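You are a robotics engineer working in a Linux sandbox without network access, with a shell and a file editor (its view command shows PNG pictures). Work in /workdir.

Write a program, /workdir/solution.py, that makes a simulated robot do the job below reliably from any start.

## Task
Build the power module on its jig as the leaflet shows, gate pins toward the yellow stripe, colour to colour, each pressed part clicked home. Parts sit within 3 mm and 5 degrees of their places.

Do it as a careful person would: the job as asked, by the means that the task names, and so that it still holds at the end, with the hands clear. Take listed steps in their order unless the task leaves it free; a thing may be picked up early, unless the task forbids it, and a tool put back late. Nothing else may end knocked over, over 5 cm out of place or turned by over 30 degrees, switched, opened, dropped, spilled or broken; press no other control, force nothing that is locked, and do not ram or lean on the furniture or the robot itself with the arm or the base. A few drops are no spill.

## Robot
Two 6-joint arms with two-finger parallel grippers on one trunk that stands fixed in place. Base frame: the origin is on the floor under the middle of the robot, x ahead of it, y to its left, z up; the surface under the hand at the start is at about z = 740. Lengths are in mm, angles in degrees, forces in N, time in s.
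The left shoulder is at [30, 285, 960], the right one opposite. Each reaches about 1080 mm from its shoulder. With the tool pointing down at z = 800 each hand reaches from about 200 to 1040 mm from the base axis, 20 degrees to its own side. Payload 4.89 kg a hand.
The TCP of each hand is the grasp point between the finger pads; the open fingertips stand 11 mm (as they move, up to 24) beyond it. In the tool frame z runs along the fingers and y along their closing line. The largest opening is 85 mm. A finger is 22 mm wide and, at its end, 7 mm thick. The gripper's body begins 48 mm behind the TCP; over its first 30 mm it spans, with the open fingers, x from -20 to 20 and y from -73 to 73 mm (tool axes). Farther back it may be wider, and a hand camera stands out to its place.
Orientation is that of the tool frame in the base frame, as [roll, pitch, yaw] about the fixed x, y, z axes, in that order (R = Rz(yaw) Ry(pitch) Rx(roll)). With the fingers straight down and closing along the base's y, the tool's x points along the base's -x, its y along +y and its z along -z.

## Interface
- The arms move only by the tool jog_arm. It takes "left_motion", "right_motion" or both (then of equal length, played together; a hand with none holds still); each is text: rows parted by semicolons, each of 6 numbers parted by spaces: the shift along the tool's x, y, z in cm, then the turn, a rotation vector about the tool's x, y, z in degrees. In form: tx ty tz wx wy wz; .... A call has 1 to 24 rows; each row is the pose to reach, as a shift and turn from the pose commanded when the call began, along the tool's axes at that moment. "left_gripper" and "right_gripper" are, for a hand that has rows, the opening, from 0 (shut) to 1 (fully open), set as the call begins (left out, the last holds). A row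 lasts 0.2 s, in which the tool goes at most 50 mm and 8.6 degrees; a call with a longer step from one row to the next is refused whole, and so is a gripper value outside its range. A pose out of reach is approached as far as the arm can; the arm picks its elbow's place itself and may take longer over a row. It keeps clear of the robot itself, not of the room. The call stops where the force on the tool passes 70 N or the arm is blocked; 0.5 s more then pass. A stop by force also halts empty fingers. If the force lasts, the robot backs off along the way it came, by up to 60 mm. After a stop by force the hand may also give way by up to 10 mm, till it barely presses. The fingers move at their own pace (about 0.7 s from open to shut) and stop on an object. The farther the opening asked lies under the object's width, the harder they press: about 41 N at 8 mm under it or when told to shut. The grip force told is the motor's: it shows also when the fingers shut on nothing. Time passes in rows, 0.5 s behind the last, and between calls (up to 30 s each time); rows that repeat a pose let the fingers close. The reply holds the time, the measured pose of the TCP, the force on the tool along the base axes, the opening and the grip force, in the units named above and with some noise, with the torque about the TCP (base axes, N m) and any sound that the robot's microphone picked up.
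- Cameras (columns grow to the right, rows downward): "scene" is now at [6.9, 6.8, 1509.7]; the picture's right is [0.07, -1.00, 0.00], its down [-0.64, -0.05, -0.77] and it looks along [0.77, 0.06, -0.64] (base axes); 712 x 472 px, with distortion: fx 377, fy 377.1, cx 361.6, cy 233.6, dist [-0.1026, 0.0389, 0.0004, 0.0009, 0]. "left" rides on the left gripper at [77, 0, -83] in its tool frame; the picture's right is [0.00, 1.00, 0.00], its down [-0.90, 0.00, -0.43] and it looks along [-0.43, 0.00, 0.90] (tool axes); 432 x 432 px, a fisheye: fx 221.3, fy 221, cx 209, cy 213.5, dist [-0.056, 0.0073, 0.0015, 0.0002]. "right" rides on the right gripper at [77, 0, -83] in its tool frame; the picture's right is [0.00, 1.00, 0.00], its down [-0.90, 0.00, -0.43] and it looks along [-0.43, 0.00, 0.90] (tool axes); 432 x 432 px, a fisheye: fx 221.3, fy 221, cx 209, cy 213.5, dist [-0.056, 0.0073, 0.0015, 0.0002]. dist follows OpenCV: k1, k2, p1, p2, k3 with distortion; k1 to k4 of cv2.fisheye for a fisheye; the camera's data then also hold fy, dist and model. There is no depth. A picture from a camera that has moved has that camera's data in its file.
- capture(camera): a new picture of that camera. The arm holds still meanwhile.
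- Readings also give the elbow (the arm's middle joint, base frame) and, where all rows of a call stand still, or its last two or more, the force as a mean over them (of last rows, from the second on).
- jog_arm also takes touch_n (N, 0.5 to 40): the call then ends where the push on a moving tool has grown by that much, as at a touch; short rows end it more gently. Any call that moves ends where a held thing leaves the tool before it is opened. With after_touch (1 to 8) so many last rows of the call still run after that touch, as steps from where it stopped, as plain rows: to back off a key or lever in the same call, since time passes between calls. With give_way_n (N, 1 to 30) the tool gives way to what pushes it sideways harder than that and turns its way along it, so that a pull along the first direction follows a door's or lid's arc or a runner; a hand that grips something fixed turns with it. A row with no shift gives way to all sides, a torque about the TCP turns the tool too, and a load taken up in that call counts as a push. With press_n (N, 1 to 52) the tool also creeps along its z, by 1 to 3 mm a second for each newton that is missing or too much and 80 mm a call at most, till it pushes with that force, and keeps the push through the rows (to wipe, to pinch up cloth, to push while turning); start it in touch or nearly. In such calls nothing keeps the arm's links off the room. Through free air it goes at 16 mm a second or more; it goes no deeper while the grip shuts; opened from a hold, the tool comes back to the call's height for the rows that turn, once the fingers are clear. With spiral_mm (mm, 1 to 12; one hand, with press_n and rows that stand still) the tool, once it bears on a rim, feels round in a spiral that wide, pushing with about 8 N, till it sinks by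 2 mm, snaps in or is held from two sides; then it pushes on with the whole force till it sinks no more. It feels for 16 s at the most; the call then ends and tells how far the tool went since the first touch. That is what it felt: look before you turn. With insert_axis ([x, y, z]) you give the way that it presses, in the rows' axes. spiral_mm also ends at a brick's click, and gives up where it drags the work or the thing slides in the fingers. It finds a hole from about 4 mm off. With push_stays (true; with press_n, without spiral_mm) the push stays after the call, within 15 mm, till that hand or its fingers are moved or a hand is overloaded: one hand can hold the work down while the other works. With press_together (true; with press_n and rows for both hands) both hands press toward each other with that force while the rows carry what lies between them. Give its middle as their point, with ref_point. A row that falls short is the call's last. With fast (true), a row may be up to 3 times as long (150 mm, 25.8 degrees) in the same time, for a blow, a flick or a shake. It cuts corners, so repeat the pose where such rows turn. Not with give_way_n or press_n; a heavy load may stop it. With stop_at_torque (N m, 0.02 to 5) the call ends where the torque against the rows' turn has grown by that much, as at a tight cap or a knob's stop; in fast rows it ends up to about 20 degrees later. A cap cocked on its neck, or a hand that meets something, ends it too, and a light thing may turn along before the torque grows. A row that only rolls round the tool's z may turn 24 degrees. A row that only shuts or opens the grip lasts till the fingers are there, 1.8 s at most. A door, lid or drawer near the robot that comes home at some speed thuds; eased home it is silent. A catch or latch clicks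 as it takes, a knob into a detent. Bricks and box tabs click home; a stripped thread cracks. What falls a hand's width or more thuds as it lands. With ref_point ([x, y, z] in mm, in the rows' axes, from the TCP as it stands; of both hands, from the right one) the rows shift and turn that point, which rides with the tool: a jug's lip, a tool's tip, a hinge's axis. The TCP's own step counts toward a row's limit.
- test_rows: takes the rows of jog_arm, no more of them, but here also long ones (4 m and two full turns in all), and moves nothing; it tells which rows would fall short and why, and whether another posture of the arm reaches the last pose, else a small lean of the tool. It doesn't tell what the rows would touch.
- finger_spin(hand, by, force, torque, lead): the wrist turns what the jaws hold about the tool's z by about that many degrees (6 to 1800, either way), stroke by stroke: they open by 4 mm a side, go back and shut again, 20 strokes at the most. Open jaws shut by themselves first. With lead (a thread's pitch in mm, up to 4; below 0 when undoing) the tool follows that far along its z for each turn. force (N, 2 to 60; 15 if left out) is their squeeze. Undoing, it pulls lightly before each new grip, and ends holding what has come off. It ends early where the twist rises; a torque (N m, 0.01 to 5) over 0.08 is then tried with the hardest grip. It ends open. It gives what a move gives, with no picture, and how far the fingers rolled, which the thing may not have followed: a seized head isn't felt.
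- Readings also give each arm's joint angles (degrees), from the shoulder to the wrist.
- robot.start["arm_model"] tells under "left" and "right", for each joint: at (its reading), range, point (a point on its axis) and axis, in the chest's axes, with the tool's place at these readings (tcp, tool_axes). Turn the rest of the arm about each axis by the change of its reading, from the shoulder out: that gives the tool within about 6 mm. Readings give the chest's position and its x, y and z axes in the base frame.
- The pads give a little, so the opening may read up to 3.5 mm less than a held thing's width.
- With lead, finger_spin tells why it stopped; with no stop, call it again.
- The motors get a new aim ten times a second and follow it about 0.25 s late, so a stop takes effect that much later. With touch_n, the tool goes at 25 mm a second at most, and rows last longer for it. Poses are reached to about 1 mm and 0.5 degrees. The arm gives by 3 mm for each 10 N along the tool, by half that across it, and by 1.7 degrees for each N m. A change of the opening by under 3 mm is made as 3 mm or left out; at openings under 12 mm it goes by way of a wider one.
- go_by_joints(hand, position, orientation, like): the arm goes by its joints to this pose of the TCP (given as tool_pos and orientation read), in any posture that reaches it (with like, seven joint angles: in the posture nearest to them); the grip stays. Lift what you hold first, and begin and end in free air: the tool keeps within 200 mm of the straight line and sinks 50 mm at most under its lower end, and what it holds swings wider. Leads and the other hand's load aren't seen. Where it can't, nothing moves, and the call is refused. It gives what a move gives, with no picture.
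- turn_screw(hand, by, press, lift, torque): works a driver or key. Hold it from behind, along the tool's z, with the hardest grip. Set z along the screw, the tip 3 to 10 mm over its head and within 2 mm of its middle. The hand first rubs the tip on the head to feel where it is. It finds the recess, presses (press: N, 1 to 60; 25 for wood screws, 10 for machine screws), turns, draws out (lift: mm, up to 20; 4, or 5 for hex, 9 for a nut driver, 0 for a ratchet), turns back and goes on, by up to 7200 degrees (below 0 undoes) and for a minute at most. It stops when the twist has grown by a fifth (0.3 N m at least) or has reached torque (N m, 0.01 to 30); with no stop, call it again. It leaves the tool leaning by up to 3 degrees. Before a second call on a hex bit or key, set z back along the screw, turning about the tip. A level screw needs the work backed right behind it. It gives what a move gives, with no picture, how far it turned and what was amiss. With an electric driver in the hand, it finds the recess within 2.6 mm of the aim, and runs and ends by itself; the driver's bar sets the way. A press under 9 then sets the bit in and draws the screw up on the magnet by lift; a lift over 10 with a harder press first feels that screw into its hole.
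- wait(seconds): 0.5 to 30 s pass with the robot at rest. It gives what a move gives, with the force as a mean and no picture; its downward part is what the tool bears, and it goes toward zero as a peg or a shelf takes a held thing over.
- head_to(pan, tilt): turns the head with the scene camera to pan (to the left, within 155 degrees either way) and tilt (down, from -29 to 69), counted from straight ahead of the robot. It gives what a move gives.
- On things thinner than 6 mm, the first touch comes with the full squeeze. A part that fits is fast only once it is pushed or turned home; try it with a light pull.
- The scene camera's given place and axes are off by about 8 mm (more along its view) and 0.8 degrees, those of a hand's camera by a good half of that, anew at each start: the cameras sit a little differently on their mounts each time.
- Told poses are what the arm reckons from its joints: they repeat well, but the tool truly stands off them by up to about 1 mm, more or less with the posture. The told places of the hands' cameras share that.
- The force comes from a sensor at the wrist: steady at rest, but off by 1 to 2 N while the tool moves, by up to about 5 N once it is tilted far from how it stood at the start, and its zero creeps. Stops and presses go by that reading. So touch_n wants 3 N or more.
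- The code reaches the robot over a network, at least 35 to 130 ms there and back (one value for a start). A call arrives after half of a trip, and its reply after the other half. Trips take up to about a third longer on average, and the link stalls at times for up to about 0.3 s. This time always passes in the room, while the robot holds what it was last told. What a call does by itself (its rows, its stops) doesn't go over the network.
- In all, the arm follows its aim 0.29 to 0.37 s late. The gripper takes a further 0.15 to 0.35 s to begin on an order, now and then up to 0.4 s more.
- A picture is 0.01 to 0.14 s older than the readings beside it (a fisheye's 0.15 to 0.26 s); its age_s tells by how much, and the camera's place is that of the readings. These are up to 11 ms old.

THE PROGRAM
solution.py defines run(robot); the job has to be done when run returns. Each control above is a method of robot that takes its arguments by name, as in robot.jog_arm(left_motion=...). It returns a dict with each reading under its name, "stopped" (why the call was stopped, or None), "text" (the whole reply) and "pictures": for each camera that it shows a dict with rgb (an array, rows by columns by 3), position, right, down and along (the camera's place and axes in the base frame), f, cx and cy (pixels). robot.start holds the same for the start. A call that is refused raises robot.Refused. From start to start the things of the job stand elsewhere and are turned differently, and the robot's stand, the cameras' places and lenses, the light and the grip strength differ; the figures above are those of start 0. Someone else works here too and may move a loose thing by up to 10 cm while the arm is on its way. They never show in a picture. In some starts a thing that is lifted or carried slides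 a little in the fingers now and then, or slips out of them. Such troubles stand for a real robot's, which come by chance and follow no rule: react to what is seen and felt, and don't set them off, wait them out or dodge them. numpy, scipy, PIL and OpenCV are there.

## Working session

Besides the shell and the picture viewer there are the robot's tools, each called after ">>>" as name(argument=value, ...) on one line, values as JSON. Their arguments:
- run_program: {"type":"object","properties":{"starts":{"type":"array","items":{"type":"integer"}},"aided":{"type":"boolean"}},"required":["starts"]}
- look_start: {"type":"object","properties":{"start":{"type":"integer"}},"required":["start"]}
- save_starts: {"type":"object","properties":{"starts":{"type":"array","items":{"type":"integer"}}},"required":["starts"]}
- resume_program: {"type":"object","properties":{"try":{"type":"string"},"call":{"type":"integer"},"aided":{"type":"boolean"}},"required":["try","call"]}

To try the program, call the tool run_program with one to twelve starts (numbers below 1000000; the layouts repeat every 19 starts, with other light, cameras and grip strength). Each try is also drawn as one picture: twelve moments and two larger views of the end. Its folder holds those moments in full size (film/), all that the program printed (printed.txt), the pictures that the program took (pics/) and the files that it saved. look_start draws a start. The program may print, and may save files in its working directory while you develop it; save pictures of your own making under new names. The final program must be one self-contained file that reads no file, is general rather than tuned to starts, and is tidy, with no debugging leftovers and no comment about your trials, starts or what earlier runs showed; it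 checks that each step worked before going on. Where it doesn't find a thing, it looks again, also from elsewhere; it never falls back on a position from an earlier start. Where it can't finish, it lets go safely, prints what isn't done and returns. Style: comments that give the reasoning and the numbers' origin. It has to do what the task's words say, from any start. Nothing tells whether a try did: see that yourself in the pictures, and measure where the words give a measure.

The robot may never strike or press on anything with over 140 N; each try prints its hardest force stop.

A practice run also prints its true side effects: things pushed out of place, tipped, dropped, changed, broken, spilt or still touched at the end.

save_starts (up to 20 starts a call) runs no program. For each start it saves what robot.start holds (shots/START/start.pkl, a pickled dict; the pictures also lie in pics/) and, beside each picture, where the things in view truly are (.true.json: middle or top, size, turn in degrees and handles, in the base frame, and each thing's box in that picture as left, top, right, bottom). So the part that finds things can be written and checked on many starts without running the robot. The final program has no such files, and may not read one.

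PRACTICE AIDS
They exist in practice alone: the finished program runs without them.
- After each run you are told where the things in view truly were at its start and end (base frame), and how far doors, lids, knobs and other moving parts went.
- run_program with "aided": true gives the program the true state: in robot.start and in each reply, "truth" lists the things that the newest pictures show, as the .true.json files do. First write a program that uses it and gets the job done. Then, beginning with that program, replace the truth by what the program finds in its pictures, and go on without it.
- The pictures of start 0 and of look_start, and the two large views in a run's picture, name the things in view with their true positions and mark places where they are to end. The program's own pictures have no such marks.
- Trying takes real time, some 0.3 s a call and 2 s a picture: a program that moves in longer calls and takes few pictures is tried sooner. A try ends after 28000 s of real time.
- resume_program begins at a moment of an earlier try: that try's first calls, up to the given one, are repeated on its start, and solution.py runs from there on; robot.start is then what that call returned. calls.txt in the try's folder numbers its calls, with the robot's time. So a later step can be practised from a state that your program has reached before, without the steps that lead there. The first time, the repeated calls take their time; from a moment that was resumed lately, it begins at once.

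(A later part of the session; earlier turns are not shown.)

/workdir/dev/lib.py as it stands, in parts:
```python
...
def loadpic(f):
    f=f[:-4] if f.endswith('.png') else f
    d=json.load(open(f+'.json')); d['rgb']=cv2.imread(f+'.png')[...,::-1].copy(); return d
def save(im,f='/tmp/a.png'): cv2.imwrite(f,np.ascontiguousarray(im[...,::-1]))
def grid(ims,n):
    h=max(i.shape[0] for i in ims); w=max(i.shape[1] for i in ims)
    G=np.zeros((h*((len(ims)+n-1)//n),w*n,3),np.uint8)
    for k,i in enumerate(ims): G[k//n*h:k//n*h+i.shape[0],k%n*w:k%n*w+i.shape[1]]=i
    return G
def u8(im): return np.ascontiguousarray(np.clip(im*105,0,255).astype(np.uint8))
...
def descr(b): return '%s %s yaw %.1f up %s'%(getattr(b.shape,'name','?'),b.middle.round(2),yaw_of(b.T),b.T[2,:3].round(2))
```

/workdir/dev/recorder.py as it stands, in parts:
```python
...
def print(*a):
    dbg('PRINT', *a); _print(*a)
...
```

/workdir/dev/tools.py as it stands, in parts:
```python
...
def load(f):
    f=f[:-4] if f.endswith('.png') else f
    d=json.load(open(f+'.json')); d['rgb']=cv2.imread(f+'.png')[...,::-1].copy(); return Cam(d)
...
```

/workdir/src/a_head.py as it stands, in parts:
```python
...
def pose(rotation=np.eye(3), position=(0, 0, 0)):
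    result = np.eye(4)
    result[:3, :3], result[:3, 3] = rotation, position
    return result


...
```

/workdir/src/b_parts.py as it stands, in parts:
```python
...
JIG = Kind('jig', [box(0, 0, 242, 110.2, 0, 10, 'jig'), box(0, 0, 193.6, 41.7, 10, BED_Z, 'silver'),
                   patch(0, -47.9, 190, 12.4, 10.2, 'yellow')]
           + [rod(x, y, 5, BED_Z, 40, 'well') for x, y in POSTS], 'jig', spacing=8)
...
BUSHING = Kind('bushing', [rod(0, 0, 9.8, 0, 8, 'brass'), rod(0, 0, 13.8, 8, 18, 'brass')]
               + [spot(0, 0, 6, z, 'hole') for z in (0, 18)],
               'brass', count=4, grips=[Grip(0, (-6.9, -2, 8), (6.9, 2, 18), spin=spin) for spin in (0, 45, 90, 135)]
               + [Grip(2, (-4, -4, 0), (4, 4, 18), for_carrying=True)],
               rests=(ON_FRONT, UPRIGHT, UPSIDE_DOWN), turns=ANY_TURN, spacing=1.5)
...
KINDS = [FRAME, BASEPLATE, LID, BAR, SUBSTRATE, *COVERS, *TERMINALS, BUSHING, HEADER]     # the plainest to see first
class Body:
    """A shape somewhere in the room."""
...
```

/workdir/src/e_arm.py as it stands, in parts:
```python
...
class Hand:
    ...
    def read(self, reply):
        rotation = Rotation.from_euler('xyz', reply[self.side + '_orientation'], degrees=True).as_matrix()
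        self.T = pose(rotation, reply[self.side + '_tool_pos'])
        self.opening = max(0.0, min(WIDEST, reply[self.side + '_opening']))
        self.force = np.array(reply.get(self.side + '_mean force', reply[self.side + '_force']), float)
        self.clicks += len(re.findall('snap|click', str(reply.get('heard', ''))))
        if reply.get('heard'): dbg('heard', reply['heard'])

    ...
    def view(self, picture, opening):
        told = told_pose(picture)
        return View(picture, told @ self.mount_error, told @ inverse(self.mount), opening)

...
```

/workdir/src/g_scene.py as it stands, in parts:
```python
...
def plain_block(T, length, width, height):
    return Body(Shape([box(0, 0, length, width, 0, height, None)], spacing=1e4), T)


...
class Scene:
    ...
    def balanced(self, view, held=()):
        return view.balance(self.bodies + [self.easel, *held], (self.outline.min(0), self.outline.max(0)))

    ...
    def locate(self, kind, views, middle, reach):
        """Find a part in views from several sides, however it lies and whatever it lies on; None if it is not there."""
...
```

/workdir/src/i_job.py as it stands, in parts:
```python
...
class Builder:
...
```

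```bash
cd /workdir; cat src/g_scene.py src/h_plan.py
```

```text
# ---------------------------------------------------------------------------------------------- the bench

CERTAIN, LIKELY = 1.2, 0.75     # merits of a match: parts reach 1.1 to 1.5, a look-alike 1.1, a shadow 0.7


def plain_block(T, length, width, height):
    return Body(Shape([box(0, 0, length, width, 0, height, None)], spacing=1e4), T)


def easel_block(x, y, yaw, width):
    """The leaflet on its stand, from the middle of its lower edge.  It leans back by 28 degrees; 24 are assumed."""
    return plain_block(shift(x, y, BENCH_Z) @ turn(Z, yaw) @ turn(Y, 24) @ shift(20, 0, 0), 40, width, 360)


def overlap(a, b):
    """Whether the middle of either body lies over the other."""
    return any(cv2.pointPolygonTest(cv2.convexHull(apply(p.T, p.shape.corners)[:, :2].astype(np.float32)),
                                    tuple(q.middle[:2]), True) > -2 for p, q in ((a, b), (b, a)))


class Scene:
    """What is known to stand on the bench."""

    def __init__(self):
        # Until they are seen, the bench and the leaflet are taken to bound the strip that the arms can work in.
        self.outline = np.array([(630, -520), (1000, -520), (1000, 620), (630, 620)], np.float32)
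        self.easel = easel_block(1000, 0, 0, 1600)
        self.module = []            # the jig and the parts seated on it
        self.loose = []             # parts that are still to be fitted
        self.props = []             # the blocks that the flat parts lay on
        self.strays = []            # whatever else was seen
        self.hints = []             # places where a part was lost
        self.doubts = []            # places where a part did not lie as it seemed to
        self.misses = []            # tool poses at which a grasp failed

    @property
    def bodies(self):
        return self.module + self.loose + self.props

    def obstacles(self, without=None):
        return Blocks(block_rows([b for b in self.bodies + self.strays + [self.easel] if b is not without]))

    def missing(self, kind):
        return kind.count - sum(body.shape is kind for body in self.module + self.loose)

    def inside(self, point):
        """How far a point lies inside the bench's outline."""
        return cv2.pointPolygonTest(self.outline, tuple(map(float, point[:2])), True)

    def fits(self, body, obstacles):
        """Whether a part could be set down there, clear of the rest and of the bench's edges."""
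        own = Blocks(block_rows([body]))
        return gaps(own.middles[None], own.axes[None], own.halves, own.radii, obstacles)[0] > 6 \
            and min(self.inside(corner) for corner in apply(body.T, body.shape.solids[0].corners)) > 15

    def balanced(self, view, held=()):
        return view.balance(self.bodies + [self.easel, *held], (self.outline.min(0), self.outline.max(0)))

    def flat(self, view, middle, reach, step, hiding=()):
        """A flattened view of the bench alone, without the module and the furniture."""
        flat = Flat(view, middle, reach, step, [self.easel, *self.module, *hiding])
        on_bench = np.zeros_like(flat.valid)
        cv2.fillConvexPoly(on_bench, np.round((self.outline - flat.low) / step).astype(np.int32), 1)
        flat.valid *= on_bench
        return flat

    def chart(self, views):
        """Find the bench's outline and the leaflet from where the views show bare bench."""
        step, middle, reach = 4.0, np.array([900.0, 0.0]), 900
        seen = bare = False
        for view in views:
            flat = Flat(view, middle, reach, step)
            near = (flat.valid > 0) & (np.linalg.norm(flat.points[..., :2] - view.eye[:2], axis=-1) < 270)
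            seen = seen | near
            bare = bare | (near & (cv2.erode((flat.misfit('bench') < 2).astype(np.uint8), np.ones((3, 3))) > 0))
        _, labels, stats, _ = cv2.connectedComponentsWithStats(bare.astype(np.uint8), connectivity=4)
        bare = labels == 1 + stats[1:, 4].argmax()
        bench = flat.points[bare, :2]
        centre, size, angle = cv2.minAreaRect(bench.astype(np.float32))
        self.outline = cv2.boxPoints((centre, (size[0] + 16, size[1] + 16), angle))     # with its white rim
        # The leaflet is what is left beyond the jig when all that is narrower than 70 mm has been rubbed out.
        covered = seen & ~bare & (flat.points[..., 0] > self.module[0].middle[0] + 70) \
            & (flat.points[..., 1] > bench[:, 1].min() + 20) & (flat.points[..., 1] < bench[:, 1].max() - 20)
        covered = cv2.morphologyEx(covered.astype(np.uint8), cv2.MORPH_OPEN, np.ones((17, 17)))
        count, labels, stats, _ = cv2.connectedComponentsWithStats(covered)
        if count > 1:
            leaflet = labels == 1 + stats[1:, 4].argmax()
            rows = np.flatnonzero(leaflet.any(1))
            y, x = flat.points[rows, 0, 1], flat.points[0, leaflet[rows].argmax(1), 0] + step
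            slope = np.median((x[25:] - x[:-25]) / (y[25:] - y[:-25])) if len(y) > 25 else 0.0
            offset = np.median(x - slope * y)
            ends = y[np.abs(x - slope * y - offset) < 14][[0, -1]]
            self.easel = easel_block(offset + slope * ends.mean(), ends.mean(), -math.degrees(math.atan(slope)),
                                     np.ptp(ends) + 30)

    def recognise(self, views, middles, reach, expected=()):
        """Add the missing parts that the views show around their middles: large before small, certain before likely."""
        for large in (True, False):
            kinds, doubtful = [kind for kind in KINDS if kind.large == large and self.missing(kind)], []
            hiding = self.loose + ([] if large else self.props)     # a flat part may have fallen back on its block
            flats = [self.flat(view, middle, reach + 90 * large, (view.eye[2] - BENCH_Z) / 230 * (1 + large), hiding)
                     for view, middle in zip(views, middles)] if kinds else []
            for kind in kinds:
                seeds = [(flat, seed) for flat in flats for seed in flat.seeds(kind)]
                for flat, seed in sorted(seeds, key=lambda pair: math.dist(pair[1], pair[0].view.eye[:2])):
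                    rivals = flat.match(kind, seed) if self.missing(kind) and flat.shows(seed) else []
                    if rivals and rivals[0][1] > 0.25:
                        merit, body = self.closest_fit(kind, rivals, flat, expected)
                        if merit < CERTAIN:
                            doubtful.append((merit, body))
                        else:
                            self.add(body, flats)
                            dbg('  found', kind.name, merit, body.middle)
            for merit, body in sorted(doubtful, key=lambda entry: -entry[0]):
                if merit > LIKELY:
                    n = len(self.loose)
                    self.add(body, flats)
                    dbg('  found' if len(self.loose) > n else '  dropped', body.shape.name, merit, body.middle)

    def add(self, part, flats=()):
        """Note a loose part, unless its place is taken or all of its kind are known."""
        if self.missing(part.shape) and not any(overlap(part, body) for body in self.loose + self.module[:1]):
            self.loose.append(part)
            self.props = [prop for prop in self.props if not (part.shape.large and overlap(prop, part))]
            for flat in flats:
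                flat.hide(part)

    def judge(self, kind, T, flats, others, spread=FLAT):
        """Fit a pose to these views: a merit for its edges, colours and marks; the edges' share; the body."""
        body = Body(kind, T)
        body.T, quality = fit(body, [flat.view for flat in flats], others, spread)
        looks = np.mean([flat.likeness(body) / 2 + shading(body, flat.view) / 4 for flat in flats])
        lacking = 0.6 - 3 * np.clip(np.mean([flat.likeness(body, kind.telltale) for flat in flats]), 0, 0.2)
        return quality + looks - lacking, quality, body

    def locate(self, kind, views, middle, reach):
        """Find a part in views from several sides, however it lies and whatever it lies on; None if it is not there."""
        flats = [Flat(view, middle, reach + kind.radius + 70, 1.0 + kind.large, [self.easel])
                 .expect(self.props + self.module + self.loose) for view in views]
        random, judged = np.random.default_rng(len(self.doubts)), []
        for _ in range(3):
            guess = tumbled_pose(kind, flats, middle, reach, random)
            flips = [(X, 0), (X, 180), (Y, 180), (Z, 180)] + [(axis, 90) for axis in np.eye(3) if not kind.large]
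            for axis, angle in flips:       # its outline may hardly tell one end from the other
                T = guess @ shift(*kind.middle) @ turn(axis, angle) @ shift(*-kind.middle)
                if np.mean([flat.likeness(Body(kind, T)) for flat in flats]) > 0.1:
                    judged.append(self.judge(kind, T, flats, self.bodies, FREE))
        merit, _, part = max(judged, key=lambda entry: entry[0], default=(0, 0, None))
        dbg('located', kind.name, np.sort([j[0] for j in judged])[::-1][:6], part and part.middle, part and part.T[2, :3])
        if merit < LIKELY or self.inside(part.middle) < -5:
            return None
        part.surveyed = part.askew = True
        for rest, height, yaw in itertools.product(kind.rests, kind.risers, range(0, 360, 90)):
            T = kind.resting(rest, *part.middle[:2], heading_of(part.T) + yaw, height)
            if abs(apply(T, kind.middle)[2] - part.middle[2]) < 3:
                level, _, body = self.judge(kind, T, flats, self.bodies)
                if level > merit - 0.05 * part.askew:
                    merit, part.T, part.askew = level, body.T, False
        dbg('   ->', merit, part.askew, part.middle, heading_of(part.T))
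        return part

    def closest_fit(self, kind, rivals, flat, expected):
        """The best of the poses that fill the part's outline; a near tie goes to the pose that was expected."""
        judged = []
        for area, _, T in rivals:
            if area > 0.65 * rivals[0][0]:
                merit, quality, body = self.judge(kind, T, [flat], self.bodies)
                known = any(b.shape is kind and b.T[:3, 2] @ T[:3, 2] > 0.9 and distance(b.T, T) < 5 for b in expected)
                judged.append((merit + 0.25 * known + area / rivals[0][0], merit + 0.25 * known, body))
                dbg('  rival', kind.name, rivals[0][1], area / rivals[0][0], quality, merit, known + 0, body.middle, heading_of(body.T), body.T[2, :3])
        best, merit, body = max(judged, key=lambda entry: entry[0])
        body.rivals = [other.T for score, _, other in judged if other is not body and score > best - 0.5]
        return merit, body

    def update(self, view, middle, reach):
        """Take in a view: parts near its middle are found anew, parts that are gone are dropped, the rest is noted."""
        step = (view.eye[2] - BENCH_Z) / 230
        flat = self.flat(view, middle, reach + 40, step)
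        expected = list(self.loose)
        for body in expected:
            near = np.linalg.norm(body.middle[:2] - middle[:2]) < (25 if body.shape.large else 60)
            if not body.askew and flat.in_sight(body) > (0.35 if near else 0.55) and (near or flat.likeness(body) < 0.2):
                if body.shape is HEADER and body.T[2, 2] > 0.9:
                    # From above, its top shines as light as its shadow: only its edges tell where it stands.
                    body.T, quality = fit(body, [view], self.bodies, FLAT, reaches=(6, 4, 2.5, 1.5))
                    dbg('tracked', quality)
                    if quality > 0.55:
                        continue
                self.loose.remove(body)
        self.recognise([view], [middle], reach, expected)
        self.strays = [stray for stray in self.strays
                       if flat.in_sight(stray) < 0.5 and not any(overlap(stray, body) for body in self.loose)]
        for body in self.loose + self.props:
            flat.hide(body)
        beside = cv2.erode(flat.valid, np.ones((round(20 / step),) * 2)) == 0       # where known things cast shadows
        odd = (flat.misfit('bench') > 3.5) & (flat.valid > 0) & ~(beside & (flat.misfit('black') < 3))
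        odd = cv2.morphologyEx(odd.astype(np.uint8), cv2.MORPH_OPEN, np.ones((round(6 / step),) * 2))
        for contour in cv2.findContours(odd, cv2.RETR_EXTERNAL, cv2.CHAIN_APPROX_SIMPLE)[0]:
            (x, y), (length, width), angle = cv2.minAreaRect((contour * step + flat.low).astype(np.float32))
            if length * width > 60 and self.inside((x, y)) > 12:
                dbg('stray', x, y, length, width)
                self.strays.append(plain_block(shift(x, y, BENCH_Z) @ turn(Z, angle), length + 2, width + 2, 38))

# ---------------------------------------------------------------------------------------------- planning

STEEPEST = 61.0                 # the hand leans no further than this: its wrist would meet the bench
LEAST_GAP = 1.0


class Seat:
    """A part's place in the module, in the jig's frame."""

    def __init__(self, kind, x, y, z, entry, slack, floor, top, clicks=0):
        self.kind, self.offset = kind, shift(x, y, z)
        self.entry = entry          # how far above its place the part can first touch the module
        self.slack = slack          # a part that has sunk to this height is in
        self.floor = floor          # the fingertips stay above this height of the part
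        self.top = np.array(top)    # the point of the part that the fingertips push on
        self.clicks = clicks        # how often it clicks as it goes home

    def holds(self, T, jig):
        """Whether a part at pose T sits in this place, though perhaps not yet pressed home."""
        offset = inverse(jig @ self.offset) @ T
        turned = 0 if self.kind is BUSHING else min(angle_between(offset, turn(Z, angle)) for angle in self.kind.turns)
        return np.hypot(*offset[:2, 3]) < 2.5 and -3 < offset[2, 3] < self.slack and offset[2, 2] > 0.98 and turned < 10


def floor_of(T, spare):
    """The bench as a plane in a part's own frame, `spare` higher: the normal, and the level along it."""
    return (*T[2, :3].round(3), round(BENCH_Z - T[2, 3] + spare, 1))


@functools.lru_cache(maxsize=400)
def grasps(kind, grip, floors, steepest, askew=False):
    """Tool poses, in the part's frame, that take it by a grip and keep the fingertips above each floor.

    The closing line stays level.  Only for a plate, which has no other grip to offer when it lies far away,
    may it slope, and for a part that lies `askew` on the first floor.  Returns the poses and their merits, the best first.
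    """
    normals, levels = np.array(floors)[:, :3], np.array(floors)[:, 3]
    poses, merits = [], []
    slopes_ = (0, -6, 6, -12, 12, -18, 18) if kind.large and min(steepest) > 45 else (0,)
    for angle, slope in itertools.product(np.arange(-60, 61, 7.5), slopes_):
        along = apply(turn(grip.line, angle), -unit(normals[0] - grip.line * (normals[0] @ grip.line)))
        leans = np.degrees(np.arccos(np.clip(-normals @ along, -1, 1)))
        if np.any(np.abs(normals @ grip.line) > (0.1 + 0.65 * askew, 0.1)) or np.any(leans > steepest):
            continue
        across = np.cross(grip.line, along)
        u, v = grip.face @ along, grip.face @ across
        lag = grip.width / 2 * abs(math.sin(math.radians(slope)))       # one fingertip is behind the other
        for offset in grip.offsets:
            corners = grip.middle + np.outer((offset - 11, offset + 11), across)
            deepest = min(np.min((levels - corners @ normals.T) / (normals @ along)) - 1.5 * lag,
                          u[np.abs(v - offset) <= 11].max(initial=-99) + 4 + lag,
                          np.min((kind.corners - grip.middle) @ along) + 34 + 99 * kind.large)
            for depth in deepest - np.array((0, 3, 5, 8, 11) if askew else (0, 4)):
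                held = (np.abs(v - offset) <= 11) & (u < depth - lag) & (u > depth - 36)
                share = held.sum() / min(len(u), 130)
                if share > 0.2:
                    merit = 3 * min(share, 0.7) - 0.08 * abs(offset if kind.large else v[held].mean()) ** 0.9 \
                        - 0.02 * abs(offset) - 0.1 * (deepest - depth) - np.sum(leans ** 2) / 3000 - 0.15 * abs(slope)
                    T = pose(np.c_[across, grip.line, along], grip.middle + offset * across) @ turn(X, slope) \
                        @ shift(0, 0, depth - fingertip(grip.width))
                    poses += [T, T @ turn(Z, 180)]
                    merits += [merit] * 2
    order = np.argsort(merits, kind='stable')[::-1]
    return np.array(poses).reshape(-1, 4, 4)[order], np.array(merits)[order]


class Move:
    """One pick and place: `grasp` is the tool in the part's frame, `target` where the part is to go.

    Without a grip, the part is dragged there under the shut fingertips.
    """

    def __init__(self, hand, grip, spare, grasp, target, merit, final=False):
        self.hand, self.grip, self.grasp, self.target, self.merit, self.final = hand, grip, grasp, target, merit, final
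        self.opening = opening_for(grip, spare) if grip else 0.0


def opening_for(grip, spare):
    """An opening that leaves `spare` on either side.  Under 12 mm the fingers would go by way of a wider one."""
    return max(14.0, grip.width + 2 * spare)


class Planner:
    """Finds the first of the fewest moves that bring a loose part into its seat.

    The last move takes the part from above, so that the push goes straight along the fingers.  The moves
    before it set the part down on a free spot: nearer, turned, upright, or within the other hand's reach.
    """

    def __init__(self, scene, hands, part, seat):
        self.scene, self.hands, self.part, self.kind, self.seat = scene, hands, part, part.shape, seat
        self.targets = [scene.module[0].T @ seat.offset @ turn(Z, angle) for angle in self.kind.turns]
        self.obstacles = scene.obstacles(without=part)
        self.known = {}

    def lies_askew(self, T):
        return self.part.askew and T is self.part.T

    def comfort(self, hand, poses, openings, load=None):
        """A merit for the room around each pose; minus infinity where the hand cannot go there and leave."""
        gap = hand.room(poses, self.obstacles, openings, load)[0]
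        # A leaning hand needs more leeway: a small turn of the part swings its wrist a long way.
        leeway = np.minimum(hand.posture(poses)[1] - 10 * (1 + poses[:, 2, 2]), hand.posture(raised(poses, 55))[1] + 3)
        return np.where((gap > LEAST_GAP) & (leeway > 5), -1.2 / np.clip(gap, 1, 12) - 4 / np.clip(leeway, 5, 25), -np.inf)

    def picks(self, hand, grip, T, poses, merits, count):
        """The best grasps that can be taken at pose T: (grasps, merits, spare room beside the pads)."""
        for miss in self.scene.misses:
            if distance(miss, T) < self.kind.radius + 40:
                merits = merits - 2 * (np.sum(((T @ poses)[:, :3, 1:3] * miss[:3, 1:3]).sum(1) ** 2, 1) > 1.95)
        for spare in (4.5, 2.5):
            total = merits + self.comfort(hand, T @ poses, (grip.width, opening_for(grip, spare))) + 0.2 * spare
            best = [i for i in np.argsort(-total)[:count] if np.isfinite(total[i])]
            if best:
                return poses[best], total[best], spare
        return poses[:0], merits[:0], 0

    def seatings(self, floor):
        """For each hand and grip, the grasps that fit at the seat.  The hand leans only if it has to."""
        if floor not in self.known:
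            for steepest in (1, 16, 31):
                self.known[floor] = found = []
                for hand, grip, target in itertools.product(self.hands, self.kind.grips, self.targets):
                    poses, merits = grasps(self.kind, grip, (floor, (0, 0, 1, self.seat.floor)), (steepest,) * 2)
                    if len(poses) and not grip.for_carrying:
                        merits = merits + self.comfort(hand, target @ poses, (grip.width, opening_for(grip, 2.5)))
                        # The camera should hang over the module, not beyond its end.
                        eyes = apply(inverse(self.scene.module[0].T), (target @ poses @ hand.mount)[:, :3, 3])
                        merits -= np.maximum(np.abs(eyes[:, 0]) - 90, 0) / 60
                        fits = np.isfinite(merits)
                        if fits.any():
                            found.append((hand, grip, target, poses[fits], merits[fits]))
                if found:
                    break
        return self.known[floor]

    def insertion(self, T):
        if T[2, 2] < 0.9 or self.lies_askew(T):
            return None
        moves = []
        for hand, grip, target, poses, merits in self.seatings(floor_of(T, 0.7)):
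            poses, merits, spare = self.picks(hand, grip, T, poses, merits, 1)
            moves += [Move(hand, grip, spare, grasp, target, merit, True) for grasp, merit in zip(poses, merits)]
        return max(moves, key=lambda move: move.merit, default=None)

    def spots(self):
        """Free places on the bench, roomy ones near the way from the part to the module first."""
        points = np.array([(x, y, BENCH_Z) for x in range(640, 941, 12) for y in range(-520, 621, 12)])
        local = np.einsum('fij,nfi->nfj', self.obstacles.axes, points[:, None] - self.obstacles.middles)
        free = np.linalg.norm(local - np.clip(local, -self.obstacles.halves, self.obstacles.halves), axis=-1).min(1)
        edge = np.array([self.scene.inside(point) for point in points])
        way = np.linalg.norm(points - self.part.middle, axis=1) + np.linalg.norm(points - self.targets[0][:3, 3], axis=1)
        merit = np.minimum(free, self.kind.radius + 45) + np.minimum(edge, 90) / 3 - way / 20 \
            - np.maximum(points[:, 0] - 760, 0) / 8
        merit[(free < min(self.kind.radius, 30) + 8) | (edge < 45)] = -np.inf
        chosen = []
        while len(chosen) < 12 and np.isfinite(merit.max()):
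            chosen.append(points[merit.argmax()])
            merit[np.linalg.norm(points - chosen[-1], axis=1) < 55] = -np.inf
        return chosen

    def transfers(self, T, spot, rest):
        """The best move from pose T to each of a dozen ways of resting on a spot."""
        targets = np.array([self.kind.resting(rest, *spot[:2], yaw) for yaw in range(0, 360, 30)])
        free = np.array([self.scene.fits(Body(self.kind, target), self.obstacles) for target in targets])
        best = {}
        for hand, grip in itertools.product(self.hands, self.kind.grips):
            key = (hand, grip, T.tobytes(), rest.tobytes())
                # A plate from its block is gripped deeply and let go 8 mm over the bench: it is too thin for the tips.
                floors = (floor_of(T, 0.7), floor_of(targets[0], 1.2 - 9 * (self.kind.risers[0] > 0 and T[2, 3] > BENCH_Z + 8)))
                self.known[key] = self.picks(
                    hand, grip, T, *grasps(self.kind, grip, floors, (STEEPEST,) * 2, self.lies_askew(T)), 40)
            poses, merits, spare = self.known[key]
            if len(poses) and free.any():
                placed = (targets[free][:, None] @ poses).reshape(-1, 4, 4)
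                total = merits + self.comfort(hand, placed, (grip.width, opening_for(grip, 3))).reshape(-1, len(poses))
                total -= hand.effort(placed, T @ poses[0]).reshape(total.shape) / 500 + 0.5 * grip.for_carrying
                for index, row in zip(np.flatnonzero(free), total):
                    if np.isfinite(row.max()) and (index not in best or row.max() > best[index].merit):
                        best[index] = Move(hand, grip, spare, poses[row.argmax()], targets[index], row.max())
        return list(best.values())

    def first_move(self, T, stops, spots=None):
        """The best first move from pose T if the part is set down `stops` times, with the merit of the whole way."""
        key = (T.tobytes(), stops)
        if key not in self.known and len(self.known) < 1500:       # a hopeless search must come to an end
            self.known[key] = self.insertion(T) if stops == 0 else None
            lying = pose(turn(Z, -heading_of(T))[:3, :3] @ T[:3, :3])
            rests = [UPRIGHT] if stops == 1 else self.kind.rests if self.lies_askew(T) else \
                [lying if T[2, 2] > -0.9 else ON_FRONT]
            for spot, rest in itertools.product((spots or self.spots) if stops else [], rests):
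                moves = []
                for move in self.transfers(T, spot, rest):
                    after = self.first_move(move.target, stops - 1, [spot] + self.spots[:4])
                    if after:
                        move.merit += after.merit - 0.3 * (after.hand is not move.hand)
                        moves.append(move)
                if moves:
                    self.known[key] = max(moves, key=lambda move: move.merit)
                    break
        return self.known.get(key)

    def drag(self):
        """A move that slides the part out into the open, or nearer, where no grasp can take it as it lies."""
        part, own, slides = self.part, Blocks(block_rows([self.part])), []
        for heading in range(0, 360, 15):
            steps = np.outer(np.arange(4, 61, 4), apply(turn(Z, heading), X))
            gap = gaps(own.middles + steps[:, None] + 2 * Z, np.tile(own.axes, (len(steps), 1, 1, 1)), own.halves, own.radii,
                       self.obstacles)
            for step, free in zip(steps, np.minimum.accumulate(gap) > 0):
                end = part.middle + step
                if free and self.scene.inside(end) > min(40, self.scene.inside(part.middle)):
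                    slides.append((self.elbow_room(end) - max(0, end[0] - 850) / 3, step))
        top = max((apply(part.T, solid.corners) for solid in self.kind.solids), key=lambda corners: corners[:, 2].max())
        point = np.r_[top[:, :2].mean(0), top[:, 2].max()]
        tip = np.array([(x, y, fingertip(0)) for x in (-11, 11) for y in (-7.3, 7.3)])
        for _, step in sorted(slides, key=lambda slide: -slide[0])[:60:4]:
            moves = []
            for hand, lean, bearing, yaw in itertools.product(self.hands, (0, 15, 30, 40), (0, -30, 30), ANY_TURN):
                away = math.degrees(math.atan2(*(hand.shoulder - point)[1::-1])) + bearing
                T = hand.toward_shoulder(point, lean, bearing) @ turn(Z, away + yaw) @ POINTING_DOWN
                corners = apply(T, tip)         # the lowest edge of the fingertips bears on the part
                T = shift(*point - corners[corners[:, 2] < corners[:, 2].min() + 0.1].mean(0)) @ T
                merit = self.comfort(hand, np.array([T, shift(*step / 2) @ T, shift(*step) @ T]), (0,)).min() - lean / 40
                moves.append(Move(hand, None, 0, inverse(part.T) @ T, shift(*step) @ part.T, merit))
            best = max(moves, key=lambda move: move.merit)
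            if np.isfinite(best.merit):
                return best
        return None

    def elbow_room(self, point):
        """The distance from a point to the nearest thing that is not below it, up to 60 mm."""
        blocks = self.obstacles
        local = np.einsum('fij,fi->fj', blocks.axes, point - blocks.middles)
        outside = np.einsum('fij,fj->fi', blocks.axes, local - np.clip(local, -blocks.halves, blocks.halves))
        return np.linalg.norm(outside[outside[:, 2] < 2], axis=1).min(initial=60)
```

```bash
cd /workdir; cat dev/d.sh dev/m2.py dev/snap.py dev/recorder.py dev/replay.py dev/lib.py dev/drop.py; ls runs/017_start19 | head -30; tail -20 runs/017_start19/printed.txt; tail -8 runs/017_start19/calls.txt | cut -c1-300; tail -15 runs/017_start19/dbg.txt | cut -c1-200
```

```text
#!/bin/bash
# compact dbg: d.sh run from to [extra grep -v args]
r=$1; a=$2; b=$3; shift 3
awk -v a=$a -v b=$b '{n=substr($1,2)+0; if(n>=a && n<=b) print}' /workdir/runs/$r/dbg.txt | grep -v -e '  rival' "$@" | cut -d' ' -f1,3- | sed 's/  */ /g; s/\[ /[/g; s/ \]/]/g; s/-\?0\. /0 /g; s/-\?0\.\]/0]/g; s/^\[//' | cut -c1-150
def extra(r): return [l for l in r['text'].split('\n') if not l.startswith(('time','left_','right_','chest','head pan','left joints','right joints'))]
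def snapshot(b, n):
    sc = b.scene; ref = lambda x: (KINDS.index(x.shape) if x.shape in KINDS else -1, x.T) if isinstance(x.shape, Kind) else (tuple(x.shape.high), x.T)
    _pk.dump(dict(n=n, call=len(_REC.log) - 1, hands=[(h.mounts, h.mount_error) for h in b.hands], outline=sc.outline,
        **{k: [ref(x) for x in getattr(sc, k)] for k in ('module', 'loose', 'props', 'strays')}, easel=ref(sc.easel)), open('snap%s.pkl' % n, 'wb'))
_fit_part, _locate = Builder.fit_part, Scene.locate
_B = []
def _fp(b, seat):
    n = SEATS.index(seat); _B[:] = [b, n]
    if n == 0: dbg('missing', [k.name for k in KINDS if b.scene.missing(k)])
    snapshot(b, n); dbg('=====', n, seat.kind.name); _fit_part(b, seat)
def _lo(sc, kind, views, middle, reach):
    n = len(_REC.log) - 1; snapshot(_B[0], 'L%d' % n); dbg('survey', KINDS.index(kind), len(views), middle, reach)
    return _locate(sc, kind, views, middle, reach)
Builder.fit_part, Scene.locate = _fp, _lo
exec(open('/workdir/dev/lib.py').read()); exec(open('/workdir/dev/replay.py').read())
def load_snap(run,n):
    F=Fake(run); b=Builder(F); d=pickle.load(open(F.d+'/snap%d.pkl'%n,'rb'))
    def body(r):
        if isinstance(r[0],tuple): return plain_block(r[1],2*r[0][0],2*r[0][1],r[0][2])
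        return Body(JIG if r[0]<0 else KINDS[r[0]],r[1])
    for k in ('module','loose','props','strays'): setattr(b.scene,k,[body(r) for r in d[k]])
    b.scene.easel=body(d['easel']); b.scene.outline=d['outline']
    for h,(m,e) in zip(b.hands,d['hands']): h.mounts=m; h.mount_error=e; mean=np.mean(m,0); h.mount=pose(Rotation.from_matrix(mean[:3,:3]).as_matrix(),mean[:3,3])
    return F,b
def view_at(F,b,i):
    while F.log[i][0]!='capture': i-=1
    side=F.log[i][1]['camera']; j=i
    while side+'_opening' not in F.log[j][2]: j-=1
    return b.scene.balanced(b.hands[side=='right'].view(F.reply(i)['pictures'][side],F.log[j][2][side+'_opening']))
import pickle as _pk, traceback as _tb, time as _time
class _Rec:
    def __init__(s, robot):
        s._r, s.start, s.Refused, s.log, s.t = robot, robot.start, robot.Refused, [], 0.0
        s.log.append(('start', {}, s._strip(robot.start)))
    def _strip(s, r):
        r = dict(r); r['pictures'] = {k: {a: b for a, b in p.items() if a != 'rgb'} for k, p in r.get('pictures', {}).items()}
        return r
    def __getattr__(s, name):
        def call(**kw):
            try: r = getattr(s._r, name)(**kw)
            except s._r.Refused as e:
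                s.log.append((name, kw, {'refused': str(e)})); raise
            s.log.append((name, kw, s._strip(r))); s.t = r.get('time', s.t)
            return r
        return call
_inner = run
_REC = None
def dbg(*a):
    _DBG.append('[%d %.0fs] ' % (len(_REC.log) - 1, _REC.t) + ' '.join(str(np.round(x, 2)) if isinstance(x, (np.ndarray, float)) else str(x) for x in a))
_DBG = []
_print = print
def print(*a):
    dbg('PRINT', *a); _print(*a)
def run(robot):
    global _REC
    np.set_printoptions(precision=2, suppress=True, linewidth=200)
    _REC = _Rec(robot); t0 = _time.process_time()
    try: _inner(_REC)
    except Exception: print('CRASH', _tb.format_exc()[-900:])
    finally:
        dbg('cpu', _time.process_time() - t0)
        _pk.dump(_REC.log, open('log.pkl', 'wb')); open('dbg.txt', 'w').write('\n'.join(_DBG) + '\n')
"""exec this after lib.py.  Fake(run_dir) replays a recorded run."""
class Done(BaseException): pass
class Fake:
    class Refused(Exception): pass
    def __init__(s,d,stop=None):
        s.d=d if d.startswith('/') else '/workdir/runs/'+d; s.log=pickle.load(open(s.d+'/log.pkl','rb')); s.i=0; s.stop=stop; fs=sorted((f for f in glob.glob(s.d+'/pics/*.png') if '/000_' not in f),key=lambda f:int(os.path.basename(f).split('_')[0])); s.file=dict(zip([i for i,l in enumerate(s.log) if l[0]=='capture'],fs)); s.start=s.reply(0)
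    def reply(s,i):
        r=dict(s.log[i][2]); r['pictures']={k:dict(p,rgb=cv2.imread(s.file[i] if i else '%s/pics/000_%s.png'%(s.d,k))[...,::-1].copy()) for k,p in r.get('pictures',{}).items()}; return r
    def __getattr__(s,name):
        def call(**kw):
            s.i+=1
            if s.i>=len(s.log) or (s.stop and s.i>s.stop): raise Done()
            if s.log[s.i][0]!=name: print('DIVERGED at',s.i,name,s.log[s.i][0]); raise Done()
            return s.reply(s.i)
        return call
VERB=[False]
def dbg(*a):
    if VERB[0]: print(*[np.round(x,2) if isinstance(x,(np.ndarray,float)) else x for x in a])
import glob,os,pickle,json,time,sys
for _f in sorted(glob.glob('/workdir/src/*.py')): exec(compile(open(_f).read(),_f,'exec'))
np.set_printoptions(precision=2,suppress=True,linewidth=170)
def loadpic(f):
    f=f[:-4] if f.endswith('.png') else f
    d=json.load(open(f+'.json')); d['rgb']=cv2.imread(f+'.png')[...,::-1].copy(); return d
def save(im,f='/tmp/a.png'): cv2.imwrite(f,np.ascontiguousarray(im[...,::-1]))
def grid(ims,n):
    h=max(i.shape[0] for i in ims); w=max(i.shape[1] for i in ims)
    G=np.zeros((h*((len(ims)+n-1)//n),w*n,3),np.uint8)
    for k,i in enumerate(ims): G[k//n*h:k//n*h+i.shape[0],k%n*w:k%n*w+i.shape[1]]=i
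    return G
def u8(im): return np.ascontiguousarray(np.clip(im*105,0,255).astype(np.uint8))
def overlay(view,bodies,others=(),centre=None,half=None,size=400,text='',reach=1.5):
    px=view.project(apply(bodies[0].T,bodies[0].shape.corners))
    c=(px.min(0)+px.max(0))/2 if centre is None else centre
    h=max(np.ptp(px,axis=0).max()*.7,25) if half is None else half
    k=size/2/h; M=np.array([[k,0,size/2-k*c[0]],[0,k,size/2-k*c[1]]])
    im=u8(cv2.warpAffine(view.image,M,(size,size),flags=cv2.INTER_CUBIC))
    for b in bodies:
        e=Edges(view,b,[o for o in list(others)+list(bodies) if o is not b],reach); p=view.project(apply(b.T,e.points))@M[:,:2].T+M[:,2]
        for q,w,er in zip(p,e.weights,e.errors(b.T)): cv2.circle(im,(int(q[0]*16),int(q[1]*16)),20,(0,255,0) if w>0 and abs(er)<1 else (255,0,255),-1,cv2.LINE_AA,4)
    cv2.putText(im,text,(3,15),0,.5,(255,255,0),1,cv2.LINE_AA); return im
def yaw_of(T):
    a=T[:3,0] if abs(T[2,0])<.7 else -T[:3,2]
    return math.degrees(math.atan2(a[1],a[0]))
def descr(b): return '%s %s yaw %.1f up %s'%(getattr(b.shape,'name','?'),b.middle.round(2),yaw_of(b.T),b.T[2,:3].round(2))
_follow, _ST = Hand.follow, {}
def _fo(hand, poses, opening=None):
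    if hand.load and _B:
        b, n = _B
        if 'rng' not in _ST: _ST['rng'] = np.random.default_rng(int(abs(b.scene.module[0].T[0, 3]) * 1e6) % 100000)
        rng = _ST['rng']
        if n not in _ST: _ST[n] = rng.choice(['none', 'over', 'low', 'any'], p=PROB(n))
        mids = apply(inverse(b.scene.module[0].T), np.array([apply(T @ hand.load.T, hand.load.shape.middle) for T in poses]))
        over = np.flatnonzero((np.abs(mids[:, 0]) < 125) & (np.abs(mids[:, 1]) < 62)); k = None
        if _ST[n] == 'over' and len(over) and len(poses) > 2: k = max(0, rng.choice(over) - 2)
        elif _ST[n] in ('low', 'over') and len(over) and len(poses) == 1: k = 0
        elif _ST[n] == 'any' and rng.random() < 0.5: k = rng.integers(len(poses))
        if k is not None:
            mode, _ST[n] = _ST[n], 'none'
            if k: _follow(hand, poses[:k], opening)
            load, hand.load = hand.load, None
            hand.jog((list(poses[k:k + 3]) + [poses[-1]] * 3)[:3] if k + 3 > len(poses) else poses[k:k + 3], min(85, hand.opening + 9))
            hand.load, hand.holds = load, False
            dbg('INJECT', mode, mids[min(k + 2, len(mids) - 1)])
            raise Setback('dropped %s on purpose' % load.shape.name)
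    _follow(hand, poses, opening)
Hand.follow = _fo
PROB = lambda n: (0.7, 0.2, 0.03, 0.07) if n < 2 else (0.45, 0.4, 0.07, 0.08)
calls.txt
film
film.png
pics
printed.txt
snap0.pkl
snap1.pkl
snap2.pkl
snap3.pkl
snapL188.pkl
snapL198.pkl
solution.py
the bushing slipped out of the fingers
191 409.7 s jog_arm
192 409.8 s capture
193 412.4 s jog_arm
194 412.4 s capture
195 414.6 s jog_arm
196 414.7 s capture
197 416.8 s jog_arm
198 416.8 s capturetail: cannot open 'runs/017_start19/dbg.txt' for reading: No such file or directory
```

```bash
cd /workdir; cat runs/017_start19/printed.txt; tail -32 runs/017_start19/calls.txt | cut -c1-100 | paste - - - -; ls runs/017_start19/pics | tail -20; ls -la --time-style=full-iso runs/017_start19; cat runs/017_start19/pics/$(ls runs/017_start19/pics | grep json | tail -1)
```

```text
the bushing slipped out of the fingers
167 368.3 s jog_arm	168 371.1 s jog_arm	169 372.3 s jog_arm	170 373.4 s jog_arm
171 376.1 s jog_arm	172 376.1 s capture	173 378.2 s jog_arm	174 378.3 s capture
175 380.4 s jog_arm	176 382.4 s jog_arm	177 383.7 s jog_arm	178 384.9 s jog_arm
179 386.2 s jog_arm	180 387.2 s jog_arm	181 388.9 s jog_arm	182 389.0 s capture
183 391.4 s jog_arm	184 391.4 s capture	185 393.8 s jog_arm	186 393.9 s capture
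187 395.8 s jog_arm	188 395.9 s capture	189 407.2 s jog_arm	190 407.2 s capture
191 409.7 s jog_arm	192 409.8 s capture	193 412.4 s jog_arm	194 412.4 s capture
195 414.6 s jog_arm	196 414.7 s capture	197 416.8 s jog_arm	198 416.8 s capture
206_right.json
206_right.png
214_right.json
214_right.png
217_right.json
217_right.png
219_right.json
219_right.png
221_right.json
221_right.png
223_right.json
223_right.png
225_right.json
225_right.png
228_right.json
228_right.png
230_right.json
230_right.png
232_right.json
232_right.png
total 1608
drwxr-xr-x  4 agent agent    4096 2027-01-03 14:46:44.787553761 +0000 .
drwxr-xr-x 50 agent agent    4096 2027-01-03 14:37:30.111527244 +0000 ..
-rw-r--r--  1 agent agent    3793 1970-01-01 00:00:00.000000000 +0000 calls.txt
drwxr-xr-x  2 agent agent    4096 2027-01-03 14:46:44.751553760 +0000 film
-rw-r--r--  1 agent agent 1427786 1970-01-01 00:00:00.000000000 +0000 film.png
drwxr-xr-x  2 agent agent    4096 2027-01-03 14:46:12.324874609 +0000 pics
-rw-r--r--  1 agent agent      39 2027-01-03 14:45:39.297621224 +0000 printed.txt
-rw-r--r--  1 agent agent    8643 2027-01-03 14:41:02.078550676 +0000 snap0.pkl
-rw-r--r--  1 agent agent    9355 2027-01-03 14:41:53.800014997 +0000 snap1.pkl
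-rw-r--r--  1 agent agent    9835 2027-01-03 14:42:44.392781186 +0000 snap2.pkl
-rw-r--r--  1 agent agent   10635 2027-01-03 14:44:09.545082053 +0000 snap3.pkl
-rw-r--r--  1 agent agent   12236 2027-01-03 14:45:47.840933845 +0000 snapL188.pkl
-rw-r--r--  1 agent agent   13036 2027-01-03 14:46:12.341168773 +0000 snapL198.pkl
-rw-r--r--  1 agent agent  112988 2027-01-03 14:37:03.422548472 +0000 solution.py
{"position": [851.7, -155.4, 949.7], "right": [0.6809, -0.606, -0.4113], "down": [-0.5953, -0.785, 0.171], "along": [-0.4265, 0.1285, -0.8953], "f": 221.3, "cx": 209.0, "cy": 213.5, "fy": 221.0, "dist": [-0.056, 0.0073, 0.0015, 0.0002], "model": "fisheye", "age_s": 0.189}
```

```bash
cd /workdir; sed -i "s/'\/snap%d.pkl'%n/'\/snap%s.pkl'%n/" dev/snap.py; ls -la --time-style=full-iso runs/017_start*/printed.txt | awk '{print $7,$9}'; for r in runs/017_start*; do tail -1 $r/dbg.txt 2>/dev/null; done
cat > /tmp/h1.py <<'E'
exec(open('/workdir/dev/lib.py').read()); exec(open('/workdir/dev/replay.py').read())
import resource
d='/workdir/runs/017_start19'
s=pickle.load(open(d+'/snapL198.pkl','rb')); print(s.keys(), len(s['loose']))
class F: pass
import glob
st=pickle.load(open('/workdir/shots/19/start.pkl','rb'))
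F.start=st; F.Refused=Exception
b=Builder(F)
def body(r):
    if isinstance(r[0],tuple): return plain_block(r[1],2*r[0][0],2*r[0][1],r[0][2])
    return Body(JIG if r[0]<0 else KINDS[r[0]],r[1])
for k in ('module','loose','props','strays'): setattr(b.scene,k,[body(r) for r in s[k]])
b.scene.easel=body(s['easel']); b.scene.outline=s['outline']
for h,(m,e) in zip(b.hands,s['hands']): h.mounts=m; h.mount_error=e; mean=np.mean(m,0); h.mount=pose(Rotation.from_matrix(mean[:3,:3]).as_matrix(),mean[:3,3])
for x in b.scene.loose+b.scene.strays: print(descr(x))
fs=sorted(glob.glob(d+'/pics/*.png'))[-8:]; print(fs)
views=[b.scene.balanced(b.hands['right' in f].view(loadpic(f),20)) for f in fs]
save(grid([u8(v.image) for v in views],4))
E
python3 /tmp/h1.py
```

```text
15:10:12.983621082 runs/017_start10/printed.txt
15:11:45.359625498 runs/017_start12/printed.txt
15:10:11.799621025 runs/017_start13/printed.txt
14:52:19.409393096 runs/017_start15/printed.txt
15:12:25.739627429 runs/017_start17/printed.txt
15:10:42.847622510 runs/017_start18/printed.txt
14:45:39.297621224 runs/017_start19/printed.txt
15:09:24.379618758 runs/017_start5/printed.txt
15:44:50.299720391 runs/017_start6/printed.txt
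15:07:32.543613412 runs/017_start7/printed.txt
15:07:05.253547665 runs/017_start8/printed.txt
14:57:42.963585226 runs/017_start9/printed.txt
[746 1484s] cpu 98.67
[808 1528s] cpu 119.36
[701 1302s] cpu 80.22
[393 791s] cpu 95.6
[745 1473s] cpu 115.78
[702 1346s] cpu 97.15
[673 1307s] cpu 79.08
[1094 2355s] cpu 109.51
[696 1307s] cpu 76.37
[700 1289s] cpu 85.64
[559 996s] cpu 103.63
dict_keys(['n', 'call', 'hands', 'outline', 'module', 'loose', 'props', 'strays', 'easel']) 15
lid [ 890.   -351.71  755.  ] yaw -125.6 up [0. 0. 1.]
shorting bar [ 756.08 -471.66  746.  ] yaw 160.0 up [0. 0. 1.]
substrate [722.02 285.01 758.5 ] yaw -38.2 up [0. 0. 1.]
substrate [682.64 439.28 758.5 ] yaw 169.9 up [0. 0. 1.]
green cover [ 906.76 -163.13  745.5 ] yaw 105.7 up [0. 1. 0.]
yellow cover [ 871.63 -250.56  745.5 ] yaw 134.1 up [0. 1. 0.]
red terminal [ 788.27 -199.04  759.  ] yaw 78.4 up [0. 0. 1.]
blue terminal [ 697.48 -300.22  759.  ] yaw 105.7 up [0. 0. 1.]
bushing [ 978.53 -258.26  746.9 ] yaw 73.3 up [0. 1. 0.]
bushing [976.36   2.49 746.9 ] yaw 111.9 up [0. 1. 0.]
header [ 935.52 -115.64  743.5 ] yaw 177.9 up [0. 1. 0.]
header [ 879.29 -479.19  743.5 ] yaw 52.5 up [0. 1. 0.]
header [ 627.01 -441.78  743.5 ] yaw -6.6 up [0. 1. 0.]
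substrate [667.81  -7.43 758.5 ] yaw 166.1 up [0. 0. 1.]
orange cover [ 689.78 -240.07  745.5 ] yaw -155.8 up [0. 1. 0.]
['/workdir/runs/017_start19/pics/217_right.png', '/workdir/runs/017_start19/pics/219_right.png', '/workdir/runs/017_start19/pics/221_right.png', '/workdir/runs/017_start19/pics/223_right.png', '/workdir/runs/017_start19/pics/225_right.png', '/workdir/runs/017_start19/pics/228_right.png', '/workdir/runs/017_start19/pics/230_right.png', '/workdir/runs/017_start19/pics/232_right.png']
```

View /tmp/a.png

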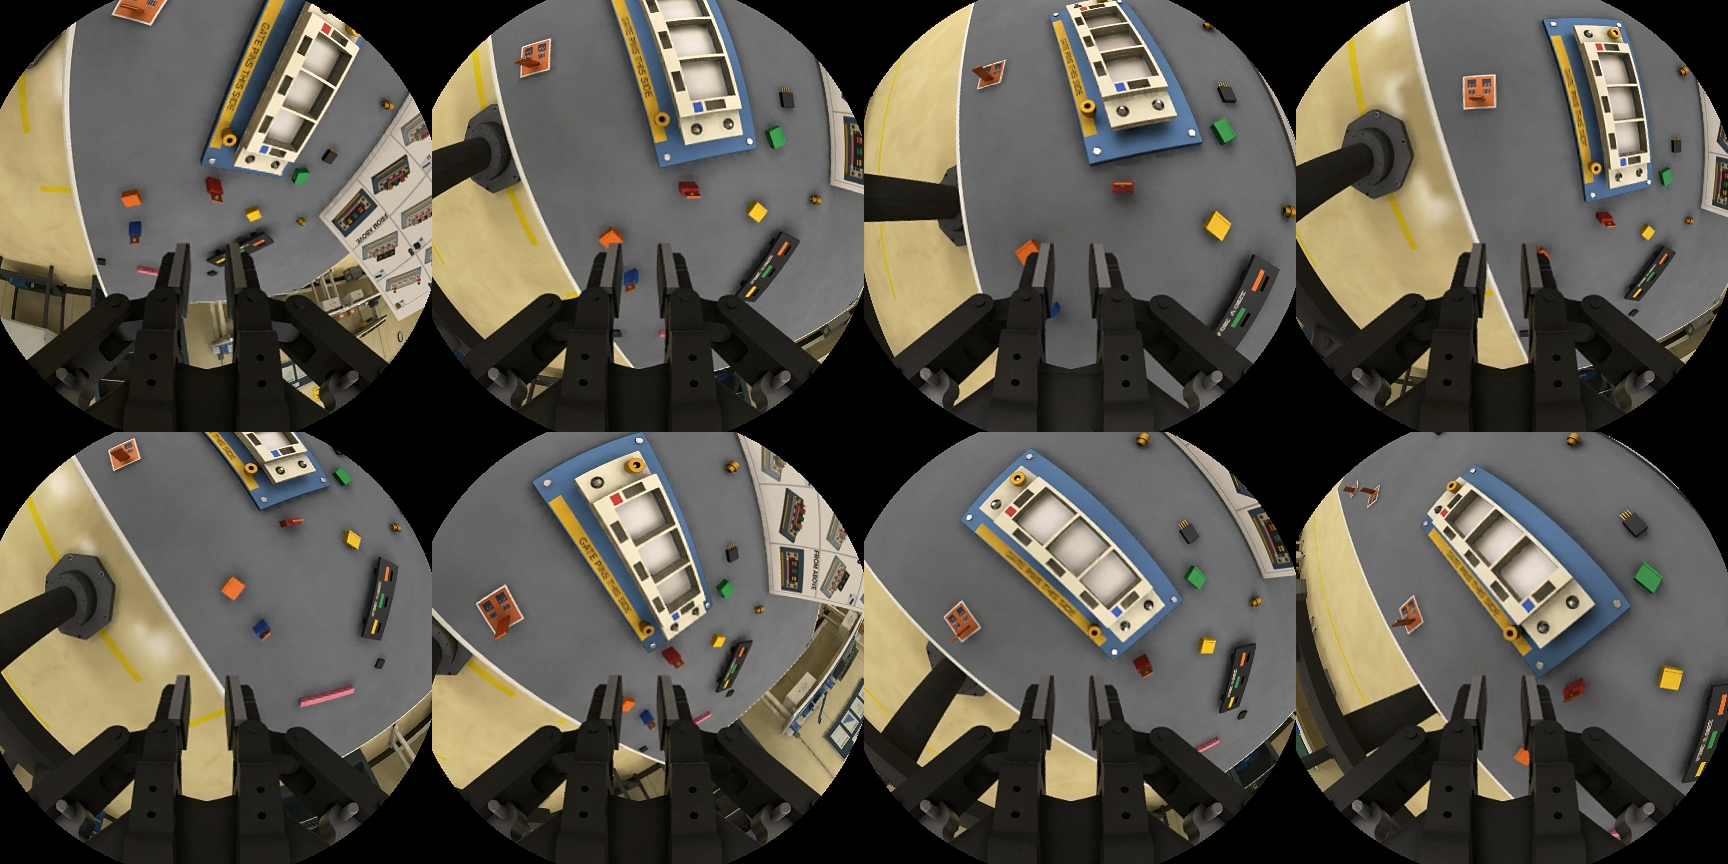

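```bash
cd /workdir; cat >> /tmp/h1.py <<'E'
VERB[0]=True
t=time.time()
p=b.scene.locate(BUSHING,views[-3:],b.scene.module[0].middle,130)
print(p and descr(p),time.time()-t, resource.getrusage(0).ru_maxrss/1e3)
t=time.time()
p=b.scene.locate(BUSHING,views[:3],np.array([780,-150,750.]),110)
print(p and descr(p),time.time()-t, resource.getrusage(0).ru_maxrss/1e3)
E
timeout 300 python3 /tmp/h1.py 2>&1 | tail -12; free -m
```

```text
bushing [ 978.53 -258.26  746.9 ] yaw 73.3 up [0. 1. 0.]
bushing [976.36   2.49 746.9 ] yaw 111.9 up [0. 1. 0.]
header [ 935.52 -115.64  743.5 ] yaw 177.9 up [0. 1. 0.]
header [ 879.29 -479.19  743.5 ] yaw 52.5 up [0. 1. 0.]
header [ 627.01 -441.78  743.5 ] yaw -6.6 up [0. 1. 0.]
substrate [667.81  -7.43 758.5 ] yaw 166.1 up [0. 0. 1.]
orange cover [ 689.78 -240.07  745.5 ] yaw -155.8 up [0. 1. 0.]
['/workdir/runs/017_start19/pics/217_right.png', '/workdir/runs/017_start19/pics/219_right.png', '/workdir/runs/017_start19/pics/221_right.png', '/workdir/runs/017_start19/pics/223_right.png', '/workdir/runs/017_start19/pics/225_right.png', '/workdir/runs/017_start19/pics/228_right.png', '/workdir/runs/017_start19/pics/230_right.png', '/workdir/runs/017_start19/pics/232_right.png']
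located bushing [0.48 0.48 0.48 0.48 0.48 0.48] [ 776.84 -119.35  764.82] [ 0.85 -0.46 -0.26]
None 9.97446346282959 348.22
located bushing [0.44 0.43 0.43 0.43 0.43 0.43] [ 774.59 -121.61  764.63] [-0.6   0.77 -0.23]
None 10.258563041687012 370.168
               total        used        free      shared  buff/cache   available
Mem:            3984         355        3498          13         356        3628
Swap:              0           0           0
```

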